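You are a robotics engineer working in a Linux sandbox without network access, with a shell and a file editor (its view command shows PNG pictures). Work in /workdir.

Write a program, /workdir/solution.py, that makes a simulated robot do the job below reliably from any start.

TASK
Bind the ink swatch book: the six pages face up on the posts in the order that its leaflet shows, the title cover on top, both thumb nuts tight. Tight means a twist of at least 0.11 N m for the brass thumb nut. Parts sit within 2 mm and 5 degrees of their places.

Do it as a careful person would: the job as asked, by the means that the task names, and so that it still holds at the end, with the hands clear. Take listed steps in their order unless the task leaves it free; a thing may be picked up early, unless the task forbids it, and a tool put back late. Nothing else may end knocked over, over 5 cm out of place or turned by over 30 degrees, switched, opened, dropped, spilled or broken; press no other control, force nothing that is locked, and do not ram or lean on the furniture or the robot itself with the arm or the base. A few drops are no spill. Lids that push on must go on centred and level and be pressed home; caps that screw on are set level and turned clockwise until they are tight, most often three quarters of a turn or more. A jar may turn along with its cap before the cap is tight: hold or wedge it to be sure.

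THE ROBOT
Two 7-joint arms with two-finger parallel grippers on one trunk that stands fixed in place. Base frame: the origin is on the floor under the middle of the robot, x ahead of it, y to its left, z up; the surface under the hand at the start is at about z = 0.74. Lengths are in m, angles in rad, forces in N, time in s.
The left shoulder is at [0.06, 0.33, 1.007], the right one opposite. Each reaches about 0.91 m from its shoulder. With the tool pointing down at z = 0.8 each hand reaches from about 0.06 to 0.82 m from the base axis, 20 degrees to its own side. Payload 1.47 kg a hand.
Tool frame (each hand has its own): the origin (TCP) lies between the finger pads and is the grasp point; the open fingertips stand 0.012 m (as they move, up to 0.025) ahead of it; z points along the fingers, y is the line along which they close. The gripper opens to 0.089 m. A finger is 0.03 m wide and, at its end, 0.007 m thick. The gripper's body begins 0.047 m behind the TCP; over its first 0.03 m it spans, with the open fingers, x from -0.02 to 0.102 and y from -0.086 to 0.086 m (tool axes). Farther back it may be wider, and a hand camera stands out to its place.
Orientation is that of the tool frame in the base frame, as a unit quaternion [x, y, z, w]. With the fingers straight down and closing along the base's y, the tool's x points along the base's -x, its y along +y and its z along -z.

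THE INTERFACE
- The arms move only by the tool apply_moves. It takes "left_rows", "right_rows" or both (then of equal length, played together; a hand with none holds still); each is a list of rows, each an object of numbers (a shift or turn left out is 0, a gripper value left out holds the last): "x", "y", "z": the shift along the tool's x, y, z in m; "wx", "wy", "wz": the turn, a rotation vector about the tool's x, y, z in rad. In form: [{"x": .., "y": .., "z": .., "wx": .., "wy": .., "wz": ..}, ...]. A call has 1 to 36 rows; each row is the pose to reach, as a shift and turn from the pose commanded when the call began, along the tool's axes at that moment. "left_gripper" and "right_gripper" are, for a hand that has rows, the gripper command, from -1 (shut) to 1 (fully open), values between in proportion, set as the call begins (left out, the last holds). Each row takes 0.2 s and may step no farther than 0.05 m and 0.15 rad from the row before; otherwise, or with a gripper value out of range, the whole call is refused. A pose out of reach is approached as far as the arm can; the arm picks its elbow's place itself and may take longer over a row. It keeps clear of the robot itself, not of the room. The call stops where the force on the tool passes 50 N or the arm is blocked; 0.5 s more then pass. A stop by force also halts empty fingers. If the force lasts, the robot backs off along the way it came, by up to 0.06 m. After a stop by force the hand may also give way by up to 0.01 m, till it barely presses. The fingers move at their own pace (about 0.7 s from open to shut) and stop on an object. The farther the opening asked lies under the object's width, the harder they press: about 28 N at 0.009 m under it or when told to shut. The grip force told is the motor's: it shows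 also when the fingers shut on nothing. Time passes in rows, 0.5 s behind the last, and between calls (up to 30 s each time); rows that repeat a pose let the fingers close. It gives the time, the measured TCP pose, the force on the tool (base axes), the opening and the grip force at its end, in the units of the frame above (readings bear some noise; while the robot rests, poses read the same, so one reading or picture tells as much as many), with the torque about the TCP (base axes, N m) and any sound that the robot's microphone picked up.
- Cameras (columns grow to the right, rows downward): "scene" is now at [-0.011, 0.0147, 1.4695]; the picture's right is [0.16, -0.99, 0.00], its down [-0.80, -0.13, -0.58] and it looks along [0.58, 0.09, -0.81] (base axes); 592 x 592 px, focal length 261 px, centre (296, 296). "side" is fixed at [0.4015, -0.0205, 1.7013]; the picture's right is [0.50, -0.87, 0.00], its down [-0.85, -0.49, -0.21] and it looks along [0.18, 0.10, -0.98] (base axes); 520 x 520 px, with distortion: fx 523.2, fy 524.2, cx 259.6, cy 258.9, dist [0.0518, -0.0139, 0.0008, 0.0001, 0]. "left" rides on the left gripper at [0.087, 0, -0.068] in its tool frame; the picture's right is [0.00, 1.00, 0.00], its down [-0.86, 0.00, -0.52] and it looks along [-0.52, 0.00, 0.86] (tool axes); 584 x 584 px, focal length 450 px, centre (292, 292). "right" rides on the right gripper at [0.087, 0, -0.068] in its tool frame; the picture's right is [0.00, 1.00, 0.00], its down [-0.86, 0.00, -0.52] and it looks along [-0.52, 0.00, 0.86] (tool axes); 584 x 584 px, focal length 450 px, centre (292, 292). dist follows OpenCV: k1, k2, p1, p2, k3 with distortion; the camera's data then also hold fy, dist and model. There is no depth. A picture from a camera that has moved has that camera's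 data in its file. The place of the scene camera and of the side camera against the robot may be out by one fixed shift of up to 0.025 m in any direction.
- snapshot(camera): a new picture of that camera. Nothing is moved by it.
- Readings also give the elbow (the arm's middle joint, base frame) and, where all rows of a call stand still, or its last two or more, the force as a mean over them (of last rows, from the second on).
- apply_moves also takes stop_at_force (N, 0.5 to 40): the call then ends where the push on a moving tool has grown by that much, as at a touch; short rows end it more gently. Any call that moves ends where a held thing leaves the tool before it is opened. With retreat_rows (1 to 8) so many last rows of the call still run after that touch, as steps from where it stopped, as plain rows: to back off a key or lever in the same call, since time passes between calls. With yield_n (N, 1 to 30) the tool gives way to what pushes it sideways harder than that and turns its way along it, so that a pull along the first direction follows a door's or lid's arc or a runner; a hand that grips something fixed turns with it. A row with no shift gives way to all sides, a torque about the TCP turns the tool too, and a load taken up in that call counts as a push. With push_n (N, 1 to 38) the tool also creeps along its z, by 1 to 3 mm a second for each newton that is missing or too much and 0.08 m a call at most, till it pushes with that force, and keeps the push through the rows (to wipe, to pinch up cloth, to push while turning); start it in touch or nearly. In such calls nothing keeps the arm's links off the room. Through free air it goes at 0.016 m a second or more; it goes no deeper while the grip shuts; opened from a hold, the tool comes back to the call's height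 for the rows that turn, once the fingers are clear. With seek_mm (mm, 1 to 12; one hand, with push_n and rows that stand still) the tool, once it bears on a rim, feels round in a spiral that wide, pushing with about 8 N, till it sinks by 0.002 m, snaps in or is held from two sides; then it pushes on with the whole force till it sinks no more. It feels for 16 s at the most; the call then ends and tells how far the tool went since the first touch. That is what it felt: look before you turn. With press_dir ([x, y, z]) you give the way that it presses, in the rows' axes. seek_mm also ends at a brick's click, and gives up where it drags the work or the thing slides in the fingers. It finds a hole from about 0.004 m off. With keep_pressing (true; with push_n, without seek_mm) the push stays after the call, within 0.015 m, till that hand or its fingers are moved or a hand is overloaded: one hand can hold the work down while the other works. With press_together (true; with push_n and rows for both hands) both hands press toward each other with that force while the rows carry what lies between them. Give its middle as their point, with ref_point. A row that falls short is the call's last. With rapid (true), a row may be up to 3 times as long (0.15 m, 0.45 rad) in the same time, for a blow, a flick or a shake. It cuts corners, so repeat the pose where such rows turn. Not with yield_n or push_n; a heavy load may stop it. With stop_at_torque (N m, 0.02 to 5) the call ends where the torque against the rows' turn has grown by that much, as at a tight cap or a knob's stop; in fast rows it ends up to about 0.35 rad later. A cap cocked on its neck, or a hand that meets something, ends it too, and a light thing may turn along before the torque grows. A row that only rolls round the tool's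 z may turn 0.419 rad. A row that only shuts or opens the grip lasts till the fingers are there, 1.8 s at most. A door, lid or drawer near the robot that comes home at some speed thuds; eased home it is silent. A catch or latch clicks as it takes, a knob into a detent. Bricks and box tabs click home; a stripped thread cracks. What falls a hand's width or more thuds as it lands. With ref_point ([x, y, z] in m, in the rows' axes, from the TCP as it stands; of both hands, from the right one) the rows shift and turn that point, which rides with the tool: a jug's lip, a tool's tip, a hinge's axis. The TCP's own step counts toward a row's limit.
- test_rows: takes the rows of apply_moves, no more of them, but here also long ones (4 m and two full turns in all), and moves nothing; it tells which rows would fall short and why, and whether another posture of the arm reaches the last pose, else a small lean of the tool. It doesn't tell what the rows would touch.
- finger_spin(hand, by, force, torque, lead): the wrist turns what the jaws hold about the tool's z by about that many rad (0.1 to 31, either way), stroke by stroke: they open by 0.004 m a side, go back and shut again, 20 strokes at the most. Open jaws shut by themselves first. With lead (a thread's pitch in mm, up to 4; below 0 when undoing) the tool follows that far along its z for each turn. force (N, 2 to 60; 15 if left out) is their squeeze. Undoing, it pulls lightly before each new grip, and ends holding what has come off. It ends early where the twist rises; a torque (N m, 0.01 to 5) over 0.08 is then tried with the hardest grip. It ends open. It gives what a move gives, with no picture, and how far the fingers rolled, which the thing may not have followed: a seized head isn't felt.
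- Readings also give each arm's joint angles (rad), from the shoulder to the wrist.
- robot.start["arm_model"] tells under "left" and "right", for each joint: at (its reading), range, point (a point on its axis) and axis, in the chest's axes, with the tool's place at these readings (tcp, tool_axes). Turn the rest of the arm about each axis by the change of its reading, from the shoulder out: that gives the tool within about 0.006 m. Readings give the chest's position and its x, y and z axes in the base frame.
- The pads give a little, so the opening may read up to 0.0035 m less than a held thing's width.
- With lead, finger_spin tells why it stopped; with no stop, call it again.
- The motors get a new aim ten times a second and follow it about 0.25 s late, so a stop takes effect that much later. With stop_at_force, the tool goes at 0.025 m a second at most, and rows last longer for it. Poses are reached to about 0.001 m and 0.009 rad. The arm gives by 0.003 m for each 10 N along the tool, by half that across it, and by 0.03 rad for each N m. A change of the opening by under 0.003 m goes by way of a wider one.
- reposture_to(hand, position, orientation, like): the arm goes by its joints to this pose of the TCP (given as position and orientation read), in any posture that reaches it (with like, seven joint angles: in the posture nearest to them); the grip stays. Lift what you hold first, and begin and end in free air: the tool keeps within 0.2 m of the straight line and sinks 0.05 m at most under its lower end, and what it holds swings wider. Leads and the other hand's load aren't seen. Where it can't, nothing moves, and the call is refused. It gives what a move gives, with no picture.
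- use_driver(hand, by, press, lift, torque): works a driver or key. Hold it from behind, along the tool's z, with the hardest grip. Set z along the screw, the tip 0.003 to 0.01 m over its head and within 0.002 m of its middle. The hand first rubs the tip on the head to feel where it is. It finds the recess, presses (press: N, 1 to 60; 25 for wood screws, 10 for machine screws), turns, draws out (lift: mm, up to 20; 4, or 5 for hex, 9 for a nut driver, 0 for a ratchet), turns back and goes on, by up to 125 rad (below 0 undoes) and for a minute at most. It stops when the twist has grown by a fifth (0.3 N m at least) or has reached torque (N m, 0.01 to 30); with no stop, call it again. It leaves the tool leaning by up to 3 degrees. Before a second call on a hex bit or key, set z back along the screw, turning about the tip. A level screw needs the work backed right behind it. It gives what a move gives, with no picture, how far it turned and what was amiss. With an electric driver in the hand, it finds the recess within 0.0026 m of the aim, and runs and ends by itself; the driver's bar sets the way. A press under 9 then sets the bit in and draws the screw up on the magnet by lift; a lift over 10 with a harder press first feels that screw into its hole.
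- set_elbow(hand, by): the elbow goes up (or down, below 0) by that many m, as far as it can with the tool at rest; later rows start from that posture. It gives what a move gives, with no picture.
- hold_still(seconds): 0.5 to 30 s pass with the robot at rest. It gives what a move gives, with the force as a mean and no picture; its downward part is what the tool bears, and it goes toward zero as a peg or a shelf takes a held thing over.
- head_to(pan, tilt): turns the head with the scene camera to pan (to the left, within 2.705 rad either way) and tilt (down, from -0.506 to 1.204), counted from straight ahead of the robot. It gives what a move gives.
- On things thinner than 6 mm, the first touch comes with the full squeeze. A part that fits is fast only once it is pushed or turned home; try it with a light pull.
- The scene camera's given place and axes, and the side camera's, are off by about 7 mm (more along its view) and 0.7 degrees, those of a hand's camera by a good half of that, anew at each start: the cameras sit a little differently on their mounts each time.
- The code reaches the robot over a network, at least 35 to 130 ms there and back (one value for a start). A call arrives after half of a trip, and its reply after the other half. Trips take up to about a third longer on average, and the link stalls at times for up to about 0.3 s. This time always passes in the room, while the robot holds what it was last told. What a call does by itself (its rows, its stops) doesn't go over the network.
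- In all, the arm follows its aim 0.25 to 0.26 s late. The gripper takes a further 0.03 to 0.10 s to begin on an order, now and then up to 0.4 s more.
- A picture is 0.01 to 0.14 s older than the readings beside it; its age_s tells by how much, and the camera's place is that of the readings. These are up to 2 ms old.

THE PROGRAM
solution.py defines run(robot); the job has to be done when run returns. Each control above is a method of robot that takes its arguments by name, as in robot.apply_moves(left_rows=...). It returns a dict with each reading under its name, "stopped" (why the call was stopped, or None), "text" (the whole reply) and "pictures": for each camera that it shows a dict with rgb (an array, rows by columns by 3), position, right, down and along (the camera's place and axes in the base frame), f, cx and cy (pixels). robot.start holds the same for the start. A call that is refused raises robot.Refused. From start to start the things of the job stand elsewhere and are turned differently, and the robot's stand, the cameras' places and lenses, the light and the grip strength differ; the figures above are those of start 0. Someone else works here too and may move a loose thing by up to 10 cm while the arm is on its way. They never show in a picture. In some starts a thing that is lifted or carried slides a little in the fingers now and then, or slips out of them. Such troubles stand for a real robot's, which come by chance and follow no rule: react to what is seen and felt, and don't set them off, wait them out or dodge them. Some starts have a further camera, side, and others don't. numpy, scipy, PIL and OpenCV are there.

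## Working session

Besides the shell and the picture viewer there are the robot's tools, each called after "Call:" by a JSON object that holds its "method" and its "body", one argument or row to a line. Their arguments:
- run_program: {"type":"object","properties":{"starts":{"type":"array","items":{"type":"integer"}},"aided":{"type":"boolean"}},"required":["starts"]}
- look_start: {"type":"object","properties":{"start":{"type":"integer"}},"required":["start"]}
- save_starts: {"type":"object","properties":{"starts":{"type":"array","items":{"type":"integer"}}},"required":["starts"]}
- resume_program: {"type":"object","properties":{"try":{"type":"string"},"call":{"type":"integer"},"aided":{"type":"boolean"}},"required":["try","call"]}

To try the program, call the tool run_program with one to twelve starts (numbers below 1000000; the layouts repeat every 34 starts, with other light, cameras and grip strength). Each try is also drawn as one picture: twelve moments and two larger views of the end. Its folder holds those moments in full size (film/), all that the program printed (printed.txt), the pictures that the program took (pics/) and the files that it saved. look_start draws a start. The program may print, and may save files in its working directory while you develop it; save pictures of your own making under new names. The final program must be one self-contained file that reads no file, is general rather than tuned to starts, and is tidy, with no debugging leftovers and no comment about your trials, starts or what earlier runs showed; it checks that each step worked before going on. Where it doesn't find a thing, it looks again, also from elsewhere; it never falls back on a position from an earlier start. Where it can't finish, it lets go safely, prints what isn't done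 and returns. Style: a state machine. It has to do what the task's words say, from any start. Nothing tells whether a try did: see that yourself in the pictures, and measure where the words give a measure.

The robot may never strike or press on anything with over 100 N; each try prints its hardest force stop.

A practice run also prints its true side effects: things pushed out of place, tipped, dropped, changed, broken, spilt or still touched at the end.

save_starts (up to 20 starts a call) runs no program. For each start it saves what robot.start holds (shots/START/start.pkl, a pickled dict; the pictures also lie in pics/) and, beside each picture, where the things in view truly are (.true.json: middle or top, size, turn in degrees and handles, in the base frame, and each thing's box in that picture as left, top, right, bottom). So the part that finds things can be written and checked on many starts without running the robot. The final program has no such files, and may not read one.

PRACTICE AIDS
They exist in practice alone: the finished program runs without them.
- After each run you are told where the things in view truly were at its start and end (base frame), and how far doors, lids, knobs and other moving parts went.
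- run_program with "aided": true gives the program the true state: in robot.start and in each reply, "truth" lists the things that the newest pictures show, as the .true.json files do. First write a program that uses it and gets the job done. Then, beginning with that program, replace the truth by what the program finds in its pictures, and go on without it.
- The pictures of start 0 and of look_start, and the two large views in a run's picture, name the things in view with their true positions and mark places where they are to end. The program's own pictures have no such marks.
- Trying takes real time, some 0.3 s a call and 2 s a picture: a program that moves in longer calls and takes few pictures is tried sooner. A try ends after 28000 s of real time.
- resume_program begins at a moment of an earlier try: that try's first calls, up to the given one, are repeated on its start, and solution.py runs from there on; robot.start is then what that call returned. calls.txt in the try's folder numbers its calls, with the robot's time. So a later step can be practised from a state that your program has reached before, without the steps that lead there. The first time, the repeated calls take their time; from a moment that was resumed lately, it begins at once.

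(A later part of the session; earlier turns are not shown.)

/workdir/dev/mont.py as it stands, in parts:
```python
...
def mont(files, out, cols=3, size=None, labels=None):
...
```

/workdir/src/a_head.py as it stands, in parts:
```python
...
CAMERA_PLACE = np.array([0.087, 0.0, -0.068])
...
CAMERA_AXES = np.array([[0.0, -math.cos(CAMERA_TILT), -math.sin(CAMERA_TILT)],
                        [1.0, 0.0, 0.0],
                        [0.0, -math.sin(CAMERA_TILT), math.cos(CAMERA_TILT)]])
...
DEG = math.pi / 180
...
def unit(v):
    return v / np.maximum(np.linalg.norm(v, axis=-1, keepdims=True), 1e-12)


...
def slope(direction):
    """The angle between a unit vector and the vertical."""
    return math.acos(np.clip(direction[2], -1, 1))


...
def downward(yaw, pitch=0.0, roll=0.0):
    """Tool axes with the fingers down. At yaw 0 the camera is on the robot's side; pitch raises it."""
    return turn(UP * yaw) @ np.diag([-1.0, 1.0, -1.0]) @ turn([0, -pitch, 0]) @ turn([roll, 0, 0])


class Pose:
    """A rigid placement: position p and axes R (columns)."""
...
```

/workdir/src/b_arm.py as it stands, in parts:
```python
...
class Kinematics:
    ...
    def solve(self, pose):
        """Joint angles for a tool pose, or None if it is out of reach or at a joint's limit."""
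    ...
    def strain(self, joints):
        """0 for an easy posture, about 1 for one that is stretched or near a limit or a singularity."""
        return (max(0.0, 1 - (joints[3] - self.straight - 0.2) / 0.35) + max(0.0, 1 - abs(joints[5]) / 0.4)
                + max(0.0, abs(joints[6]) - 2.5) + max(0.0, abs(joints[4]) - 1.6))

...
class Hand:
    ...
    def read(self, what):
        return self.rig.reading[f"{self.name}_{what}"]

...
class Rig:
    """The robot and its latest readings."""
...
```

```bash
cd /workdir; cat src/a_head.py src/b_arm.py src/c_view.py
```

```text
"""Bind the ink swatch book: six pages in the leaflet's order, the title cover, two thumb nuts.

The hand cameras are calibrated on the pages, every part is located by fitting its known shape to
pictures, and a state machine (class Binder) takes the parts one by one and checks each step.
Lengths are in m and angles in rad unless a name says otherwise.
"""
import itertools
import math

import cv2
import numpy as np
from scipy.optimize import linear_sum_assignment
from scipy.spatial.transform import Rotation

# ---------------------------------------------------------------- the kit
PAGE_SIZE = (0.096, 0.052, 0.0024)
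COVER_SIZE = (0.100, 0.056, 0.003)
BOARD_SIZE = (0.66, 0.25, 0.012)
BOARD_OFFSET = 0.035                       # from the nest to the board's middle, toward the posts
RISER_SIZE = (0.062, 0.022, 0.008)         # the block on which a sheet is laid out
HOLES = np.array([[-0.032, 0.017, 0.0], [0.032, 0.017, 0.0]])
HOLE_RADIUS = 0.003
POST_HEIGHT = 0.030                        # over the board
SWATCHES = [(0.00473, 0.01640, 0.25), (0.01816, 0.02987, 0.5), (0.03157, 0.04337, 0.75)]   # from, to, tint
SWATCH_SPAN = (-0.02006, 0.00269)
LABEL = (-0.0337, -0.021, 0.0337, 0.004)
INK_HUES = {"red": 354, "green": 125, "teal": 184, "blue": 216, "purple": 267, "black": None}
NUT_RADIUS, NUT_DISC = 0.010, 0.007
COLLAR_RADIUS, COLLAR_HEIGHT = 0.0055, 0.004
BORE_RADIUS = 0.0025
THREAD_PITCH_MM = 0.8
NUT_TORQUE = 0.16                          # N m, with a margin over the 0.11 that counts as tight

# ---------------------------------------------------------------- the robot
HANDS = ("left", "right")
TABLE_GUESS = 0.74
MAX_OPENING = 0.089
FINGER_WIDTH, FINGER_THICKNESS = 0.030, 0.007
CAMERA_PLACE = np.array([0.087, 0.0, -0.068])
CAMERA_TILT = math.atan2(0.517, 0.856)
CAMERA_AXES = np.array([[0.0, -math.cos(CAMERA_TILT), -math.sin(CAMERA_TILT)],
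                        [1.0, 0.0, 0.0],
                        [0.0, -math.sin(CAMERA_TILT), math.cos(CAMERA_TILT)]])
UP = np.array([0.0, 0.0, 1.0])
DEG = math.pi / 180


# ---------------------------------------------------------------- geometry
def wrap(angle):
    return (angle + math.pi) % (2 * math.pi) - math.pi


def unit(v):
    return v / np.maximum(np.linalg.norm(v, axis=-1, keepdims=True), 1e-12)


def turn(vector):
    return cv2.Rodrigues(np.asarray(vector, float))[0]


def turn_vector(R):
    return Rotation.from_matrix(R).as_rotvec()


def swing(a, b):
    """The shortest rotation that takes the direction a to b."""
    axis = np.cross(a, b)
    return turn(unit(axis) * math.atan2(np.linalg.norm(axis), float(a @ b)))


def slope(direction):
    """The angle between a unit vector and the vertical."""
    return math.acos(np.clip(direction[2], -1, 1))


def heading(angle):
    return np.array([math.cos(angle), math.sin(angle), 0.0])


def downward(yaw, pitch=0.0, roll=0.0):
    """Tool axes with the fingers down. At yaw 0 the camera is on the robot's side; pitch raises it."""
    return turn(UP * yaw) @ np.diag([-1.0, 1.0, -1.0]) @ turn([0, -pitch, 0]) @ turn([roll, 0, 0])


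class Pose:
    """A rigid placement: position p and axes R (columns)."""

    def __init__(self, p, R=None):
        self.p = np.array(p, float)
        self.R = np.eye(3) if R is None else np.array(R, float)

    def __matmul__(self, other):
        return Pose(self.p + self.R @ other.p, self.R @ other.R)

    def inverse(self):
        return Pose(-self.R.T @ self.p, self.R.T)

    def place(self, points):
        return np.asarray(points) @ self.R.T + self.p

    def local(self, points):
        return (np.asarray(points) - self.p) @ self.R

    def shifted(self, by):
        return Pose(self.p + by, self.R)

    def raised(self, by):
        return self.shifted(UP * by)

    def nudged(self, step):
        """Shifted by step[:3] and turned by step[3:6] about its own origin, in its parent's axes."""
        return Pose(self.p + step[:3], turn(step[3:6]) @ self.R)

    @property
    def yaw(self):
        return math.atan2(self.R[1, 0], self.R[0, 0])

    @property
    def tilt(self):
        return slope(self.R[:, 2])


def level(p, yaw=0.0):
    return Pose(p, turn(UP * yaw))


MOUNT = Pose(CAMERA_PLACE, CAMERA_AXES)


def tip_reach(opening):
    """How far the fingertips stand ahead of the TCP."""
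    return float(np.interp(opening, [0, 0.02, 0.035, 0.052, 0.06, 0.07, 0.089],
                           [0.0244, 0.0253, 0.0246, 0.0228, 0.0212, 0.0186, 0.0123]))


def grid(xs, ys, zs):
    return np.array(list(itertools.product(xs, ys, zs)), float)


def finger_points(opening):
    """Points on the ends of both fingers, in the tool frame."""
    tip, inner = tip_reach(opening), opening / 2
    across = np.linspace(-FINGER_WIDTH / 2, FINGER_WIDTH / 2, 11)
    ends = grid(across, inner + np.linspace(0, FINGER_THICKNESS, 3), [tip])
    sides = grid(across[[0, 5, 10]], [inner, inner + FINGER_THICKNESS], tip - np.array([0.004, 0.008, 0.016, 0.03]))
    backs = grid(across[[2, 5, 8]], [inner + 0.012], tip - np.array([0.016, 0.03]))
    one = np.vstack([ends, sides, backs])
    return np.vstack([one, one * [1, -1, 1]])


BODY_POINTS = np.vstack([
    grid([-0.02, 0.02], np.linspace(-0.07, 0.07, 7), [-0.03, -0.077]),
    grid([0.04, 0.07, 0.104], [-0.028, 0.0, 0.028], [-0.047, -0.085]),
    grid([-0.04, 0.04], [-0.05, 0.0, 0.05], [-0.075, -0.11, -0.15]),
])


# ---------------------------------------------------------------- the arms
class Kinematics:
    """One arm's chain, solved with the elbow up in the plane through shoulder and wrist."""

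    def __init__(self, model, chest):
        self.at = np.array(model["at"], float)
        self.limits = np.array(model["range"], float)
        self.points = chest.place(model["point"])
        self.axes = unit(np.array(model["axis"], float)) @ chest.R.T
        self.tool = chest @ Pose(model["tcp"], np.array(model["tool_axes"], float).T)
        self.shoulder = self.points[0]
        self.sign = np.sign(self.axes[0, 2])
        self.wrist_back = float(self.tool.R[:, 2] @ (self.tool.p - self.points[5]))
        self.straight = min(np.linspace(0, 1, 101), key=lambda q: -np.linalg.norm(
            self.forward([0, 0, 0, q, 0, 0, 0])[1][5] - self.shoulder))

    def forward(self, joints):
        moved, points, axes = Pose(np.zeros(3)), [], []
        for point, axis, angle in zip(self.points, self.axes, np.asarray(joints) - self.at):
            points.append(moved.place(point))
            axes.append(moved.R @ axis)
            R = turn(axis * angle)
            moved = moved @ Pose(point - R @ point, R)
        return moved @ self.tool, np.array(points), np.array(axes)

    def azimuth(self, pose):
        wrist = pose.p - self.wrist_back * pose.R[:, 2] - self.shoulder
        return math.atan2(wrist[1], wrist[0])

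    def solve(self, pose):
        """Joint angles for a tool pose, or None if it is out of reach or at a joint's limit."""
        if np.linalg.norm(pose.p - self.wrist_back * pose.R[:, 2] - self.shoulder) > 0.73:
            return None
        azimuth = self.azimuth(pose)
        joints = np.array([self.sign * azimuth, 0.5, 0, 1.6, 0, 1.0, self.sign * wrap(azimuth - pose.yaw)])
        free = [0, 1, 3, 4, 5, 6]
        for _ in range(25):
            tool, points, axes = self.forward(joints)
            error = np.r_[pose.p - tool.p, 0.3 * cv2.Rodrigues(pose.R @ tool.R.T)[0].ravel()]
            if np.linalg.norm(error) < 2e-4:
                joints[6] = wrap(joints[6])
                inside = np.all((joints > self.limits[:, 0] + 0.2) & (joints < self.limits[:, 1] - 0.2))
                return joints if inside and joints[3] > self.straight + 0.2 else None
            J = np.r_[np.cross(axes, tool.p - points).T, 0.3 * axes.T][:, free]
            step = np.linalg.solve(J.T @ J + 1e-4 * np.eye(6), J.T @ error)
            joints[free] += step * min(1.0, 0.5 / np.abs(step).max())
        return None

    def strain(self, joints):
        """0 for an easy posture, about 1 for one that is stretched or near a limit or a singularity."""
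        return (max(0.0, 1 - (joints[3] - self.straight - 0.2) / 0.35) + max(0.0, 1 - abs(joints[5]) / 0.4)
                + max(0.0, abs(joints[6]) - 2.5) + max(0.0, abs(joints[4]) - 1.6))

    def spin_and_lean(self, pose):
        """Split an orientation into a lean and a yaw that is counted within the last joint's range."""
        lean = swing(-UP, pose.R[:, 2])
        upright = lean.T @ pose.R
        middle = self.azimuth(pose) + math.pi
        return middle + wrap(math.atan2(-upright[1, 0], -upright[0, 0]) - middle), turn_vector(lean)


class Trouble(Exception):
    """A step did not go as planned."""


class Hand:
    """Moves and pictures of one hand. Poses are kept in the frame in which its camera reports."""

    def __init__(self, rig, name):
        self.rig, self.name = rig, name
        start = rig.reading
        chest = Pose(start["chest position"], np.array(start["chest axes"], float).T)
        self.kinematics = Kinematics(start["arm_model"][name], chest)
        self.mount_error = Pose(np.zeros(3))
        self.offset = np.zeros(3)
        self.pictured = None
        self.board_z = TABLE_GUESS + BOARD_SIZE[2]
        self.nest = None

    def read(self, what):
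        return self.rig.reading[f"{self.name}_{what}"]

    @property
    def opening(self):
        return self.read("opening")

    @property
    def pose(self):
        if self.pictured is not None:
            return self.pictured
        return Pose(self.read("position") - self.offset, Rotation.from_quat(self.read("orientation")).as_matrix())

    def look(self):
        view = View(self.rig.robot.snapshot(camera=self.name)["pictures"][self.name], self)
        self.pictured = view.reported @ MOUNT.inverse()
        self.offset += 0.4 * (self.read("position") - self.pictured.p - self.offset)
        return view

    def act(self, control, **arguments):
        self.pictured = None
        return self.rig.act(control, **arguments)

    def play(self, poses, opening=None, **options):
        """Run through the poses, one a row. Returns why the move was stopped, or None."""
        start, rows = self.pose, []
        for pose in poses:
            row = np.r_[start.local(pose.p), turn_vector(start.R.T @ pose.R)]
            rows.append(dict(zip(("x", "y", "z", "wx", "wy", "wz"), row.tolist())))
        options[f"{self.name}_rows"] = rows
        if opening is not None:
            options[f"{self.name}_gripper"] = float(np.clip(2 * opening / MAX_OPENING - 1, -1, 1))
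        return self.act("apply_moves", **options)["stopped"]

    def between(self, start, goal, step):
        """Poses along a straight line; the hand turns the way that the last joint allows."""
        (yaw0, lean0), (yaw1, lean1) = (self.kinematics.spin_and_lean(pose) for pose in (start, goal))
        angle = math.hypot(yaw1 - yaw0, np.linalg.norm(lean1 - lean0))
        count = max(1, math.ceil(np.linalg.norm(goal.p - start.p) / step), math.ceil(angle / 0.135))
        return [Pose(start.p + t * (goal.p - start.p),
                     turn(lean0 + t * (lean1 - lean0)) @ downward(yaw0 + t * (yaw1 - yaw0)))
                for t in np.arange(1, count + 1) / count]

    def move(self, *goals, step=0.04, settle=1, opening=None, **options):
        """Go through the goals on straight lines. Returns why the move was stopped, or None."""
        poses = [self.pose]
        for goal in goals:
            poses += self.between(poses[-1], goal, step)
        poses = poses[1:] + [poses[-1]] * settle
        while poses:
            start = self.pose
            count = next((i for i, pose in enumerate(poses[:36])
                          if np.linalg.norm(turn_vector(start.R.T @ pose.R)) > 2.8), 36)
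            if np.linalg.norm(poses[0].p - start.p) > 0.049 or np.linalg.norm(turn_vector(start.R.T @ poses[0].R)) > 0.148:
                return "the arm fell short of its way"
            stopped = self.play(poses[:count], opening, **options)
            if stopped:
                return stopped
            poses, opening = poses[count:], None
        return None

    def travel(self, goal, height, opening=None):
        """Go to a pose through free air, with the TCP at least at the given height on the way."""
        start = self.pose
        corners = [Pose([*pose.p[:2], height], pose.R) for pose in (start, goal) if pose.p[2] < height - 0.002]
        if np.linalg.norm(goal.p[:2] - start.p[:2]) < 0.008 and np.linalg.norm(turn_vector(start.R.T @ goal.R)) < 0.1:
            corners = []
        stopped = self.move(*corners, goal, opening=opening)
        if stopped:
            raise Trouble(stopped)
        joints = self.kinematics.solve(goal)
        if joints is not None:
            elbow = self.kinematics.forward(joints)[1][3]
            if np.linalg.norm(self.read("elbow") - elbow) > 0.09:
                self.act("set_elbow", hand=self.name, by=float(max(0.005, elbow[2] - self.read("elbow")[2])))
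        for _ in range(2):
            miss = np.linalg.norm(self.pose.p - goal.p) + 0.1 * np.linalg.norm(turn_vector(self.pose.R.T @ goal.R))
            if miss < 0.005:
                return
            self.move(goal)
        if miss > 0.02:
            raise Trouble("the arm does not get to its place")

    def set_opening(self, opening, **options):
        return self.play([self.pose], opening, **options)

    def reposture(self, goal):
        joints = self.kinematics.solve(goal)
        self.act("reposture_to", hand=self.name, position=goal.p.tolist(),
                 orientation=Rotation.from_matrix(goal.R).as_quat().tolist(), like=joints.tolist())


class Rig:
    """The robot and its latest readings."""

    def __init__(self, robot):
        self.robot = robot
        self.reading = robot.start
        self.hands = [Hand(self, name) for name in HANDS]

    def act(self, control, **arguments):
        self.reading = {**self.reading, **getattr(self.robot, control)(**arguments)}
        return self.reading


# ---------------------------------------------------------------- pictures
class View:
    """One picture of a hand camera, with the means to go between pixels and places."""

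    def __init__(self, picture, hand):
        self.hand = hand
        self.opening = hand.opening
        self.rgb = np.asarray(picture["rgb"], np.float32)[..., :3]
        u, _, vt = np.linalg.svd(np.column_stack([picture["right"], picture["down"], picture["along"]]))
        self.reported = Pose(picture["position"], u @ vt)
        self.focal = np.array([picture["f"], picture.get("fy", picture["f"])], float)
        self.centre = np.array([picture["cx"], picture["cy"]], float) - 0.5
```

```bash
cd /workdir; cat dev/ex7.py; cat dev/mont.py; cat dev/snaps.py; cat dev/ba0.py
```

```text
import pickle,time
def aim(target,dist,R):
    cam=np.array(target)-dist*(R@CAMERA_AXES[:,2]); return Pose(cam-R@CAMERA_PLACE,R)
def run(robot):
    rig=Rig(robot); L,Rh=rig.hands; recs=[]
    def snap(h,tag):
        r=robot.snapshot(camera=h.name); p=dict(r['pictures'][h.name])
        recs.append(dict(tag=tag,hand=h.name,pic=p,opening=h.opening,truth=r.get('truth'),pos=h.read('position'),q=h.read('joint angles'))); print(tag,h.name,rig.reading['time'],np.round(h.read('joint angles'),2))
    def best(h,target,dist,opts):
        out=[]
        for i,(y,p,r) in enumerate(opts):
            P=aim(target,dist,downward(y*DEG,p*DEG,r*DEG)); q=h.kinematics.solve(P)
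            if q is not None: out.append((h.kinematics.strain(q)+0.1*i,i,P))
        return min(out)[2] if out else None
    side={L:1,Rh:-1}
    for h in rig.hands:
        h.reposture(aim([0.6,0.22*side[h],0.75],0.47,downward(math.pi,-CAMERA_TILT)))
    for h in rig.hands: snap(h,'over')
    th={}
    for r in recs:
        for t in r['truth']: th[(t['name'],tuple(t['centre']))]=t
    th=list(th.values()); C=np.array([t for t in th if 'post' in t['name']][0]['centre'])
    park={h:Pose([0.33,0.33*side[h],1.0],downward(math.pi)) for h in rig.hands}
    Rh.travel(park[Rh],1.0)
    L.travel(aim([C[0]+0.29,C[1],0.87],0.5,downward(25*DEG,28*DEG)),1.0); snap(L,'leaflet')
    for h in rig.hands:
        T=np.array([C[0]-0.01,C[1]+0.2*side[h],0.762])
        for y,p in ((90,0),(90,-28),(180,-15),(270,0),(270,-28)):
            P=best(h,T,0.22,[(y,p,0),(y,p,15),(y,p,-15),(y,p-10,0)])
            if P: h.travel(P,0.85); snap(h,'cal')
        P=best(h,[C[0],C[1],0.755],0.2,[(y,p,r) for y in ((270,240) if h is L else (90,120)) for p in (0,15) for r in (0,15,-15)])
        if P: h.travel(P,0.85); snap(h,'nest')
        for t in th:
            if 'nut' in t['name'] and (t['centre'][1]>0)==(h is L):
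                for y0 in (60,180,300):
                    P=best(h,t['centre'],0.17,[(y0+dy,p,r) for dy in (0,20,-20) for p,r in ((0,0),(0,15),(0,-15),(-15,0),(15,0),(-28,0)) if not(y0==180 and t['centre'][0]>C[0]+0.1 and p>-20)])
                    if P and not (y0==180 and t['centre'][0]>C[0]+0.14): h.travel(P,0.86); snap(h,'nut '+str(t['centre']))
        h.travel(park[h],0.9)
    pickle.dump(recs,open('recs.pkl','wb'))
import sys, cv2, numpy as np
def mont(files, out, cols=3, size=None, labels=None):
    ims=[cv2.imread(f) if isinstance(f,str) else f for f in files]
    if size: ims=[cv2.resize(i,(size,int(size*i.shape[0]/i.shape[1])),interpolation=cv2.INTER_AREA) for i in ims]
    h=max(i.shape[0] for i in ims); w=max(i.shape[1] for i in ims)
    rows=(len(ims)+cols-1)//cols
    M=np.zeros((rows*h,cols*w,3),np.uint8)
    for k,i in enumerate(ims):
        M[k//cols*h:k//cols*h+i.shape[0],k%cols*w:k%cols*w+i.shape[1]]=i
        lab=labels[k] if labels else (files[k][-28:] if isinstance(files[k],str) else str(k))
        cv2.putText(M,lab,(k%cols*w+3,k//cols*h+14),0,0.45,(0,255,255),1)
    cv2.imwrite(out,M)
if __name__=='__main__':
    mont(sys.argv[4:],sys.argv[1],int(sys.argv[2]),int(sys.argv[3]) or None)
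import sys,pickle,cv2
sys.path.insert(0,'/workdir/dev')
from mont import mont
run=sys.argv[1]; cols=int(sys.argv[2]); size=int(sys.argv[3]) or None
import glob
d=glob.glob(f'/workdir/runs/{int(run):03d}_*')[0]
ims=[];labs=[]
for n in sys.argv[4:]:
    r=pickle.load(open(f'{d}/snap_{int(n):03d}.pkl','rb')); ims.append(r['pic']['rgb'][...,::-1].copy()); labs.append(f"{n} {r['cam']} {r['tag']}")
mont(ims,'/workdir/dev/m1.png',cols,size,labs)
import cv2,pickle,numpy as np,sys
from scipy.spatial.transform import Rotation as Rot
from scipy.optimize import least_squares
np.set_printoptions(precision=4,suppress=True,linewidth=200)
recs=[pickle.load(open(f'runs/004_start0/snap_{n:03d}.pkl','rb')) for n in range(1,15)]
def cam(r):
    p=r['pic']; R=np.c_[p['right'],p['down'],p['along']]; u,_,vt=np.linalg.svd(R); return np.array(p['position']),u@vt
def proj(c,R,X,f=449.9):
    Y=(X-c)@R; return Y[...,:2]/Y[...,2:]*f+291.5
def rect(r,ctr,c=None,R=None,res=0.0002,size=(600,400),z=0.762,yaw=0):
    if c is None: c,R=cam(r)
    u,v=np.meshgrid((np.arange(size[0])-size[0]/2)*res,-(np.arange(size[1])-size[1]/2)*res)
    X=np.stack([ctr[0]+u*np.cos(yaw)-v*np.sin(yaw),ctr[1]+u*np.sin(yaw)+v*np.cos(yaw),0*u+z],-1); m=proj(c,R,X).astype(np.float32)
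    return cv2.remap(r['pic']['rgb'],m[...,0],m[...,1],cv2.INTER_CUBIC),m
if __name__=='__main__':
  obs=[];pts=[]
  for ctr in ((0.59,-0.045),(0.59,-0.13)):
    ref,_=rect(recs[1],ctr); g0=cv2.GaussianBlur(ref[...,1].astype(np.float32),(0,0),2)
    P=np.array([(150,160),(450,160),(150,280),(450,280)],float); base=len(pts)
    for p in P: pts.append([ctr[0]+(p[0]-300)*2e-4,ctr[1]-(p[1]-200)*2e-4,0.762])
    for k in range(8):
        im,m=rect(recs[k],ctr); g=cv2.GaussianBlur(im[...,1].astype(np.float32),(0,0),2)
        if ctr[1]<-0.1 and k in(2,): continue
        t=g0[150:300,90:510]
        sc=cv2.matchTemplate(g,t,cv2.TM_CCOEFF_NORMED); _,mx,_,loc=cv2.minMaxLoc(sc)
        W=np.array([[1,0,loc[0]],[0,1,loc[1]],[0,0,1]],np.float32)
        cc,W=cv2.findTransformECC(t,g,W,cv2.MOTION_HOMOGRAPHY,(3,100,1e-6))
        Q=cv2.perspectiveTransform((P-[90,150])[None],W.astype(float))[0]
        print(k,loc,round(cc,3))
        for i,q in enumerate(Q):
            obs.append((k,base+i,*[cv2.getRectSubPix(m[...,j].copy(),(1,1),tuple(q))[0,0] for j in(0,1)]))
  obs=np.array(obs); K=obs[:,0].astype(int); I=obs[:,1].astype(int)
  for mode in('cam','tcp'):
   for nf in (0,1):
    def cams(x):
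        out=[]
        for r in recs[:8]:
            c,R=cam(r)
            if mode=='tcp':
                Rt=R@np.array([[0,1,0],[-0.856,0,-0.517],[-0.517,0,0.856]]); c=np.array(r['last']['right_position'])+Rt@[0.087,0,-0.068]
            out.append((c+R@x[:3],R@Rot.from_rotvec(x[3:6]).as_matrix()))
        return out
    def res(x):
        C=cams(x); X=x[7:].reshape(-1,3)
        return np.r_[np.concatenate([proj(*C[k],X[i],449.9+nf*x[6])-o[2:] for k,i,o in zip(K,I,obs)]),1e-3*x[6]]
    s=least_squares(res,np.r_[np.zeros(7),np.ravel(pts)],x_scale='jac')
    print(mode,s.x[:7],np.sqrt(np.mean(s.fun**2))); print(s.x[7:].reshape(-1,3)[:,2])
    f=s.fun[:-1].reshape(-1,2)
    print(np.array([f[K==k].mean(0) for k in range(8)]).T)
    if mode=='cam' and nf==0: np.save('dev/x0.npy',s.x[:6])
```

View /workdir/start0/pics/000_scene.png

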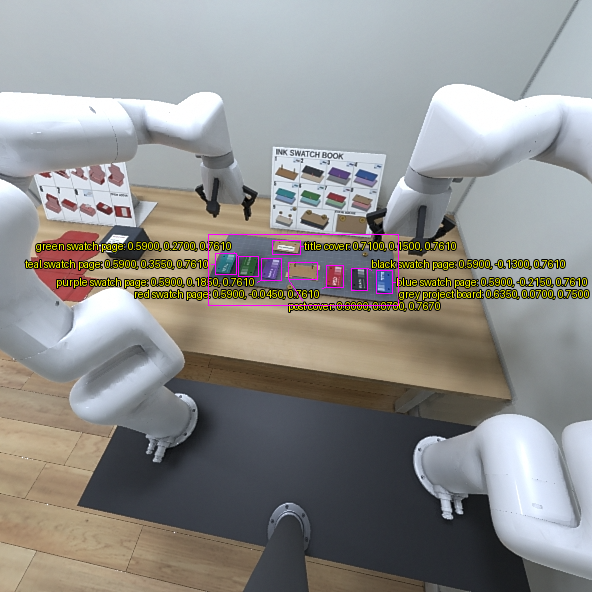

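```bash
cd /workdir; python3 -c "
import pickle,json
s=pickle.load(open('shots/0/start.pkl','rb'))
print(s.keys()); print(s['pictures'].keys()); print({k:v for k,v in s['pictures']['scene'].items() if k!='rgb'})
"; cat shots/0/pics/*scene*.true.json | head -150; ls shots/0/pics
```

```text
dict_keys(['stopped', 'text', 'time', 'left_position', 'left_orientation', 'left_ft_force', 'left_wrist_torque', 'left_opening', 'left_grip_force', 'left_joint angles', 'left_elbow', 'right_position', 'right_orientation', 'right_ft_force', 'right_wrist_torque', 'right_opening', 'right_grip_force', 'right_joint angles', 'right_elbow', 'chest position', 'chest axes', 'head pan, tilt', 'pictures', 'arm_model'])
dict_keys(['scene', 'right', 'left', 'side'])
{'position': array([-0.011 ,  0.0147,  1.4695]), 'right': array([ 0.16  , -0.9871,  0.    ]), 'down': array([-0.8019, -0.13  , -0.5831]), 'along': array([ 0.5756,  0.0933, -0.8124]), 'f': 260.8, 'cx': 296.0, 'cy': 296.0, 'age_s': 0.043}
{"time_s": 0.0, "things": [{"name": "black swatch page", "centre": [0.59, -0.13, 0.761], "size": [0.096, 0.052, 0.002], "yaw": 3.0, "tilt": 0, "foot_top_z": [0.76, 0.762], "box": [351, 268, 367, 290]}, {"name": "purple swatch page", "centre": [0.59, 0.185, 0.761], "size": [0.096, 0.052, 0.002], "yaw": -2.0, "tilt": 0, "foot_top_z": [0.76, 0.762], "box": [261, 258, 281, 280]}, {"name": "blue swatch page", "centre": [0.59, -0.215, 0.761], "size": [0.096, 0.052, 0.002], "yaw": 178.0, "tilt": 0, "foot_top_z": [0.76, 0.762], "box": [376, 270, 392, 293]}, {"name": "teal swatch page", "centre": [0.59, 0.355, 0.761], "size": [0.096, 0.052, 0.002], "yaw": 1.0, "tilt": 0, "foot_top_z": [0.76, 0.762], "box": [215, 253, 236, 274]}, {"name": "green swatch page", "centre": [0.59, 0.27, 0.761], "size": [0.096, 0.052,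 0.002], "yaw": -178.0, "tilt": 0, "foot_top_z": [0.76, 0.762], "box": [238, 256, 258, 276]}, {"name": "red swatch page", "centre": [0.59, -0.045, 0.761], "size": [0.096, 0.052, 0.002], "yaw": -3.0, "tilt": 0, "foot_top_z": [0.76, 0.762], "box": [326, 265, 343, 287]}, {"name": "title cover", "centre": [0.71, 0.15, 0.761], "size": [0.1, 0.056, 0.003], "yaw": -93.0, "tilt": 0, "foot_top_z": [0.76, 0.763], "box": [272, 240, 300, 254]}, {"name": "brass thumb nut", "centre": [0.515, 0.103, 0.757], "size": [0.02, 0.02, 0.011], "yaw": 52.0, "tilt": 0, "foot_top_z": [0.752, 0.763]}, {"name": "brass thumb nut", "centre": [0.716, -0.152, 0.757], "size": [0.02, 0.02, 0.011], "yaw": 66.0, "tilt": 0, "foot_top_z": [0.752, 0.763]}, {"name": "post cover", "centre": [0.6, 0.07, 0.767], "size": [0.1, 0.056, 0.03], "yaw": -90.0, "tilt": 0, "foot_top_z": [0.752, 0.782], "box": [288, 262, 317, 279]}, {"name": "grey project board", "centre": [0.635, 0.07, 0.75], "size": [0.66, 0.25, 0.02], "yaw": -90.0, "tilt": 0, "foot_top_z": [0.74, 0.76], "box": [208, 234, 398, 305]}]}000_left.json
000_left.png
000_left.true.json
000_right.json
000_right.png
000_right.true.json
000_scene.json
000_scene.png
000_scene.true.json
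000_side.json
000_side.png
000_side.true.json
```

```bash
cd /workdir; cat > dev/t_leaf.py <<'E'
exec(open('src/a_head.py').read()); exec(open('src/b_arm.py').read()); exec(open('src/c_view.py').read())
import pickle
class R: start=pickle.load(open('shots/0/start.pkl','rb'))
rig=Rig(R)
def aim(target,dist,R):
    cam=np.array(target)-dist*(R@CAMERA_AXES[:,2]); return Pose(cam-R@CAMERA_PLACE,R)
for C in ((0.55,0.12),(0.6,-0.08),(0.7,0.07),(0.6,0.07)):
  for h in rig.hands:
    out=[]
    want=unit(np.array([1,0,-0.8]))
    for y in range(0,360,15):
      for p in range(-60,31,15):
        for r in range(-45,46,15):
            Rm=downward(y*DEG,p*DEG,r*DEG); d=Rm@CAMERA_AXES[:,2]; off=math.acos(d@want)
            if off<20*DEG:
                P=aim([C[0]+0.29,C[1],0.87],0.5,Rm); q=h.kinematics.solve(P)
                if q is not None: out.append((h.kinematics.strain(q)+slope(-Rm[:,2])+off,y,p,r,round(off/DEG),P.p.round(2),q.round(1)))
    out.sort(key=lambda t:t[0]); print(C,h.name,len(out)); [print('   ',o) for o in out[:3]]
E
python3 dev/t_leaf.py
```

```text
(0.55, 0.12) left 56
    (0.4781489526736378, 15, 15, 0, 12, array([0.59, 0.05, 1.17]), array([ 0.6,  0.4,  0. ,  1. , -0.2,  1.6, -2.3]))
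    (np.float64(0.5430753028392825), 15, 15, 15, 3, array([0.57, 0.14, 1.16]), array([ 0.3, -0. ,  0. ,  1.7,  0.1,  1.2, -2.6]))
    (0.5458529258835506, 30, 15, 15, 10, array([0.57, 0.07, 1.16]), array([ 0.5,  0.1,  0. ,  1.5, -0.1,  1.2, -2.1]))
(0.55, 0.12) right 46
    (0.4286191296861484, 345, 15, -15, 3, array([0.57, 0.1 , 1.16]), array([ 0.7,  0.4,  0. ,  1. , -0.1,  1.3, -2.2]))
    (0.6385432177674151, 330, 15, -30, 3, array([0.54, 0.09, 1.13]), array([ 0.7,  0.1,  0. ,  1.7, -0.1,  0.8, -1.9]))
    (0.6944771105306129, 0, 30, 0, 10, array([0.51, 0.12, 1.1 ]), array([ 0.9,  0.3,  0. ,  1.5, -0.5,  1.1, -2.1]))
(0.6, -0.08) left 46
    (0.6385432177674151, 30, 15, 30, 3, array([ 0.59, -0.05,  1.13]), array([ 0.6,  0.2,  0. ,  1.6,  0. ,  0.8, -2.1]))
    (np.float64(0.6503301099219219), 15, 15, 15, 3, array([ 0.62, -0.06,  1.16]), array([ 0.6,  0.5,  0. ,  0.9, -0. ,  1.4, -2.3]))
    (0.6944771105306129, 0, 30, 0, 10, array([ 0.56, -0.08,  1.1 ]), array([ 0.8,  0.3,  0. ,  1.5, -0.4,  1.1, -2.2]))
(0.6, -0.08) right 53
    (np.float64(0.4941963171746298), 345, 15, -15, 3, array([ 0.62, -0.1 ,  1.16]), array([ 0.4,  0.2,  0. ,  1.4,  0.1,  1.2, -2.6]))
    (0.5458529258835512, 330, 15, -15, 10, array([ 0.62, -0.03,  1.16]), array([ 0.5,  0.3,  0. ,  1.2, -0.1,  1.3, -2.1]))
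    (np.float64(0.5782868164508015), 0, 15, 0, 5, array([ 0.63, -0.08,  1.17]), array([ 0.5,  0.4,  0. ,  0.9, -0.1,  1.5, -2.7]))
(0.7, 0.07) left 38
    (0.6385432177674151, 30, 15, 30, 3, array([0.69, 0.1 , 1.13]), array([ 0.3,  0.2,  0. ,  1.5,  0.2,  0.9, -2.5]))
    (np.float64(0.7322077213527594), 0, 30, 0, 10, array([0.66, 0.07, 1.1 ]), array([ 0.5,  0.3,  0. ,  1.5, -0.3,  0.9, -2.5]))
    (0.7714098736004181, 45, 15, 30, 11, array([0.69, 0.02, 1.13]), array([ 0.5,  0.4,  0. ,  1.4, -0.1,  0.9, -1.9]))
(0.7, 0.07) right 33
    (0.6385432177674151, 330, 15, -30, 3, array([0.69, 0.04, 1.13]), array([ 0.5,  0.5,  0. ,  1.2,  0.1,  0.9, -2.2]))
    (0.6944771105306129, 0, 30, 0, 10, array([0.66, 0.07, 1.1 ]), array([ 0.7,  0.6,  0. ,  1. , -0.4,  1.1, -2.4]))
    (0.7795773424746109, 15, 30, 15, 11, array([0.65, 0.08, 1.09]), array([ 0.7,  0.6,  0. ,  1. , -0.5,  1.2, -2.5]))
(0.6, 0.07) left 53
    (np.float64(0.47538206327368254), 15, 15, 15, 3, array([0.62, 0.09, 1.16]), array([ 0.4,  0.2,  0. ,  1.4,  0.1,  1.2, -2.5]))
    (0.5458529258835506, 30, 15, 15, 10, array([0.62, 0.02, 1.16]), array([ 0.5,  0.3,  0. ,  1.2, -0.1,  1.3, -2.1]))
    (0.6385432177674151, 30, 15, 30, 3, array([0.59, 0.1 , 1.13]), array([ 0.4, -0.1,  0. ,  1.9,  0.2,  0.8, -2.4]))
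(0.6, 0.07) right 47
    (np.float64(0.4780741099098053), 345, 15, -15, 3, array([0.62, 0.05, 1.16]), array([ 0.6,  0.5,  0. ,  0.9, -0. ,  1.3, -2.3]))
    (0.6385432177674151, 330, 15, -30, 3, array([0.59, 0.04, 1.13]), array([ 0.6,  0.1,  0. ,  1.7,  0. ,  0.8, -2.1]))
    (0.6944771105306129, 0, 30, 0, 10, array([0.56, 0.07, 1.1 ]), array([ 0.8,  0.3,  0. ,  1.5, -0.4,  1. , -2.2]))
```

```bash
cd /workdir; sed -i 's/downward(25\*DEG,28\*DEG)/downward(30*DEG,15*DEG,30*DEG)/' dev/ex7.py; cat src/a_head.py src/b_arm.py src/c_view.py dev/ex7.py > solution.py
```

```text
(no output)
```

Call:
{"method": "run_program", "body": {
  "starts": [12,18],
  "aided": true
}}

```text
start 12: the program ran to its end; ended at 91 s after 48 calls; force stops 0; side effects: none; picture: runs/009_start12/film.png
truly, at the start (base frame, m): black swatch page middle [0.54, -0.23, 0.761], turned 3.0 degrees; purple swatch page middle [0.54, 0.085, 0.761], turned -2.0 degrees; blue swatch page middle [0.54, -0.315, 0.761], turned 178.0 degrees; teal swatch page middle [0.54, 0.255, 0.761], turned 1.0 degrees; green swatch page middle [0.54, 0.17, 0.761], turned -178.0 degrees; red swatch page middle [0.54, -0.145, 0.761], turned -3.0 degrees; title cover middle [0.66, 0.05, 0.761], turned -93.0 degrees; brass thumb nut middle [0.625, -0.134, 0.757], turned 86.0 degrees; brass thumb nut middle [0.453, -0.273, 0.75], turned -90.0 degrees; post cover middle [0.55, -0.03, 0.767], turned -90.0 degrees; grey project board middle [0.585, -0.03, 0.75], turned -90.0 degrees
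truly, at the end (base frame, m): black swatch page middle [0.54, -0.23, 0.761], turned 3.0 degrees; purple swatch page middle [0.54, 0.085, 0.761], turned -2.0 degrees; blue swatch page middle [0.54, -0.315, 0.761], turned 178.0 degrees; teal swatch page middle [0.54, 0.255, 0.761], turned 1.0 degrees; green swatch page middle [0.54, 0.17, 0.761], turned -178.0 degrees; red swatch page middle [0.54, -0.145, 0.761], turned -3.0 degrees; title cover middle [0.66, 0.05, 0.761], turned -93.0 degrees; brass thumb nut middle [0.625, -0.134, 0.757], turned 86.0 degrees; brass thumb nut middle [0.453, -0.273, 0.75], turned -90.0 degrees; address label middle [0.525, 0.66, 0.815], turned -90.0 degrees; post cover middle [0.55, -0.03, 0.767], turned -90.0 degrees
over left 8.0 [ 0.2  -0.27  0.05  2.1  -0.16  0.79  0.34]
over right 8.0 [ 0.27 -0.27 -0.01  2.1  -0.19  0.79  0.36]
leaflet left 15.8 [ 0.62 -0.08 -0.02  1.9   0.01  0.74 -2.09]
cal left 18.9 [ 0.57  0.25 -0.21  1.99  0.07  0.91 -1.25]
cal left 20.7 [ 0.27  0.18 -0.2   2.13  0.68  0.92 -1.93]
cal left 24.3 [ 0.58  0.07 -0.24  2.3  -0.14  0.53  0.46]
cal left 27.9 [ 0.66  0.21 -0.41  2.06  0.11  0.89  1.76]
cal left 29.7 [ 0.9   0.47 -0.41  1.74 -0.26  1.23  2.19]
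nest left 31.5 [ 0.8   0.55 -0.22  1.63  0.14  0.98  2.1 ]
cal right 39.8 [ 0.09  0.16  0.06  2.11 -0.01  0.87  1.73]
cal right 41.6 [ 0.38  0.34  0.09  1.87 -0.5   1.21  2.27]
cal right 45.2 [ 0.08  0.01  0.15  2.37 -0.12  0.51  0.32]
cal right 48.7 [ 0.02  0.19  0.25  2.07 -0.06  0.89 -1.27]
cal right 50.5 [-0.27  0.19  0.23  2.12  0.56  0.94 -1.97]
nest right 57.0 [ 0.58  0.44 -0.07  1.78  0.04  0.92  2.07]
nut [0.625, -0.134, 0.757] right 59.4 [ 0.49  0.56 -0.19  1.66  0.13  0.92  2.35]
nut [0.625, -0.134, 0.757] right 64.0 [ 0.21  0.59  0.16  1.63 -0.11  0.94  0.4 ]
nut [0.625, -0.134, 0.757] right 68.7 [-0.11  0.63  0.55  1.65 -0.39  0.96 -1.52]
nut [0.453, -0.273, 0.75] right 77.2 [0.02 0.   0.12 2.49 0.   0.65 2.24]
nut [0.453, -0.273, 0.75] right 81.8 [0.1  0.01 0.04 2.48 0.   0.65 0.14]
nut [0.453, -0.273, 0.75] right 86.4 [ 0.19 -0.   -0.05  2.5   0.    0.64 -1.95]

start 18: the program ran to its end; ended at 90 s after 51 calls; force stops 0; side effects: none; picture: runs/009_start18/film.png
truly, at the start (base frame, m): black swatch page middle [0.59, -0.13, 0.761], turned 3.0 degrees; purple swatch page middle [0.59, 0.185, 0.761], turned -2.0 degrees; blue swatch page middle [0.59, -0.215, 0.761], turned 178.0 degrees; teal swatch page middle [0.59, 0.355, 0.761], turned 1.0 degrees; green swatch page middle [0.59, 0.27, 0.761], turned -178.0 degrees; red swatch page middle [0.59, -0.045, 0.761], turned -3.0 degrees; title cover middle [0.71, 0.15, 0.761], turned -93.0 degrees; brass thumb nut middle [0.486, -0.199, 0.745], turned -102.0 degrees; brass thumb nut middle [0.73, -0.102, 0.757], turned 33.0 degrees; post cover middle [0.6, 0.07, 0.767], turned -90.0 degrees; grey project board middle [0.635, 0.07, 0.75], turned -90.0 degrees
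truly, at the end (base frame, m): black swatch page middle [0.59, -0.13, 0.761], turned 3.0 degrees; purple swatch page middle [0.59, 0.185, 0.761], turned -2.0 degrees; blue swatch page middle [0.59, -0.215, 0.761], turned 178.0 degrees; teal swatch page middle [0.59, 0.355, 0.761], turned 1.0 degrees; green swatch page middle [0.59, 0.27, 0.761], turned -178.0 degrees; red swatch page middle [0.59, -0.045, 0.761], turned -3.0 degrees; title cover middle [0.71, 0.15, 0.761], turned -93.0 degrees; brass thumb nut middle [0.486, -0.199, 0.745], turned -102.0 degrees; brass thumb nut middle [0.73, -0.102, 0.757], turned 33.0 degrees
over left 8.0 [ 0.29 -0.27 -0.02  2.1  -0.19  0.8   0.36]
over right 8.0 [ 0.3  -0.27 -0.03  2.09 -0.2   0.8   0.36]
leaflet left 15.4 [ 0.64 -0.09 -0.26  1.91  0.16  0.76 -2.4 ]
cal left 18.2 [ 0.5   0.33 -0.38  1.89  0.15  0.95 -1.51]
cal left 19.8 [ 0.14  0.36 -0.3   1.88  0.67  1.09 -2.09]
cal left 23.2 [ 0.7   0.17 -0.58  2.21  0.13  0.53  0.03]
cal left 26.4 [ 0.78  0.4  -0.8   1.91  0.35  0.97  1.39]
cal left 29.4 [ 0.79  0.49 -0.52  1.75 -0.26  1.12  2.01]
nest left 31.9 [ 0.67  0.54 -0.3   1.66  0.18  0.98  1.88]
cal right 41.0 [ 0.22  0.37  0.11  1.81 -0.04  0.96  1.92]
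cal right 42.6 [ 0.56  0.66  0.02  1.39 -0.43  1.4   2.28]
cal right 46.0 [ 0.1   0.26  0.3   2.04 -0.29  0.63  0.6 ]
cal right 49.3 [-0.06  0.5   0.56  1.7  -0.3   1.02 -0.97]
cal right 50.9 [-0.56  0.46  0.79  1.94  0.23  0.8  -1.57]
nest right 57.1 [ 0.65  0.77 -0.04  1.25  0.04  1.13  2.17]
nut [0.486, -0.199, 0.745] right 59.8 [ 0.52  0.16 -0.23  2.31  0.05  0.67  2.35]
nut [0.486, -0.199, 0.745] right 64.2 [ 0.42  0.15 -0.12  2.31  0.03  0.68  0.27]
nut [0.486, -0.199, 0.745] right 68.6 [ 0.31  0.15 -0.01  2.33  0.    0.67 -1.8 ]
nut [0.73, -0.102, 0.757] right 77.0 [ 0.79  0.9  -0.58  1.32  0.31  0.88  2.35]
nut [0.73, -0.102, 0.757] right 81.4 [ 0.58  0.63 -0.24  1.79 -0.19  0.3   0.58]
nut [0.73, -0.102, 0.757] right 85.9 [-0.01  0.76  0.42  1.49 -0.34  0.71 -1.59]
```

```bash
cd /workdir; ls -la --time-style=full-iso runs/009_start12/pics | head -8; ls -la --time-style=full-iso runs/009_start18/pics | head -8; ls -la --time-style=full-iso runs/009_start12 runs/009_start18; cat runs/009_start18/calls.txt | cut -c1-200 | head -60
cat > dev/recs.py <<'E'
import sys,pickle,glob
sys.path.insert(0,'/workdir/dev')
from mont import mont
d=sys.argv[1]; recs=pickle.load(open(f'/workdir/runs/{d}/recs.pkl','rb'))
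idx=[int(a) for a in sys.argv[4:]] or range(len(recs))
mont([recs[i]['pic']['rgb'][...,::-1].copy() for i in idx],'/workdir/dev/m1.png',int(sys.argv[2]),int(sys.argv[3]) or None,[f"{i} {recs[i]['hand']} {recs[i]['tag']}" for i in idx])
E
python3 dev/recs.py 009_start12 5 390
```

```text
total 9812
drwxr-xr-x 2 agent agent   4096 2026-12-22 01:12:40.925574306 +0000 .
drwxr-xr-x 4 agent agent   4096 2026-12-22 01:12:54.010095682 +0000 ..
-rw-r--r-- 1 agent agent    195 1970-01-01 00:00:00.000000000 +0000 000_left.json
-rw-r--r-- 1 agent agent 417760 1970-01-01 00:00:00.000000000 +0000 000_left.png
-rw-r--r-- 1 agent agent    196 1970-01-01 00:00:00.000000000 +0000 000_right.json
-rw-r--r-- 1 agent agent 404733 1970-01-01 00:00:00.000000000 +0000 000_right.png
-rw-r--r-- 1 agent agent    198 1970-01-01 00:00:00.000000000 +0000 000_scene.json
total 9436
drwxr-xr-x 2 agent agent   4096 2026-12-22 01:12:39.763400735 +0000 .
drwxr-xr-x 4 agent agent   4096 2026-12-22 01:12:53.494095663 +0000 ..
-rw-r--r-- 1 agent agent    196 1970-01-01 00:00:00.000000000 +0000 000_left.json
-rw-r--r-- 1 agent agent 391633 1970-01-01 00:00:00.000000000 +0000 000_left.png
-rw-r--r-- 1 agent agent    198 1970-01-01 00:00:00.000000000 +0000 000_right.json
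-rw-r--r-- 1 agent agent 365912 1970-01-01 00:00:00.000000000 +0000 000_right.png
-rw-r--r-- 1 agent agent    199 1970-01-01 00:00:00.000000000 +0000 000_scene.json
runs/009_start12:
total 21952
drwxr-xr-x  4 agent agent     4096 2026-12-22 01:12:54.010095682 +0000 .
drwxr-xr-x 10 agent agent     4096 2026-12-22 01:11:01.746091578 +0000 ..
-rw-r--r--  1 agent agent      980 1970-01-01 00:00:00.000000000 +0000 calls.txt
drwxr-xr-x  2 agent agent     4096 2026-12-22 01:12:53.986095681 +0000 film
-rw-r--r--  1 agent agent   894939 1970-01-01 00:00:00.000000000 +0000 film.png
drwxr-xr-x  2 agent agent     4096 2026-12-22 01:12:40.925574306 +0000 pics
-rw-r--r--  1 agent agent     1358 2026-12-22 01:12:40.938095204 +0000 printed.txt
-rw-r--r--  1 agent agent 21535479 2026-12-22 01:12:44.186095322 +0000 recs.pkl
-rw-r--r--  1 agent agent    17013 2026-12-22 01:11:01.371471160 +0000 solution.py

runs/009_start18:
total 21996
drwxr-xr-x  4 agent agent     4096 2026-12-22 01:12:53.494095663 +0000 .
drwxr-xr-x 10 agent agent     4096 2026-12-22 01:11:01.746091578 +0000 ..
-rw-r--r--  1 agent agent     1044 1970-01-01 00:00:00.000000000 +0000 calls.txt
drwxr-xr-x  2 agent agent     4096 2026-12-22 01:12:53.470095662 +0000 film
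-rw-r--r--  1 agent agent   941672 1970-01-01 00:00:00.000000000 +0000 film.png
drwxr-xr-x  2 agent agent     4096 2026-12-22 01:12:39.763400735 +0000 pics
-rw-r--r--  1 agent agent     1372 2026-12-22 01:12:39.786095162 +0000 printed.txt
-rw-r--r--  1 agent agent 21533775 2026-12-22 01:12:43.210095287 +0000 recs.pkl
-rw-r--r--  1 agent agent    17013 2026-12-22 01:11:01.751615957 +0000 solution.py
1 3.9 s reposture_to
2 8.0 s reposture_to
3 8.0 s snapshot
4 8.1 s snapshot
5 10.4 s apply_moves
6 15.4 s apply_moves
7 15.4 s snapshot
8 18.2 s apply_moves
9 18.2 s snapshot
10 19.8 s apply_moves
11 19.9 s snapshot
12 23.2 s apply_moves
13 23.3 s snapshot
14 26.4 s apply_moves
15 26.5 s snapshot
16 28.2 s apply_moves
17 29.4 s set_elbow
18 29.4 s snapshot
19 31.0 s apply_moves
20 31.9 s apply_moves
21 32.0 s snapshot
22 35.7 s apply_moves
23 36.9 s set_elbow
24 40.0 s apply_moves
25 41.0 s apply_moves
26 41.1 s snapshot
27 42.6 s apply_moves
28 42.7 s snapshot
29 46.0 s apply_moves
30 46.1 s snapshot
31 49.3 s apply_moves
32 49.3 s snapshot
33 50.9 s apply_moves
34 50.9 s snapshot
35 55.8 s apply_moves
36 57.1 s apply_moves
37 57.2 s snapshot
38 59.8 s apply_moves
39 59.8 s snapshot
40 64.2 s apply_moves
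41 64.2 s snapshot
42 68.6 s apply_moves
43 68.7 s snapshot
44 73.9 s apply_moves
45 77.0 s apply_moves
46 77.1 s snapshot
47 81.4 s apply_moves
48 81.5 s snapshot
49 85.9 s apply_moves
50 85.9 s snapshot
51 90.3 s apply_moves
```

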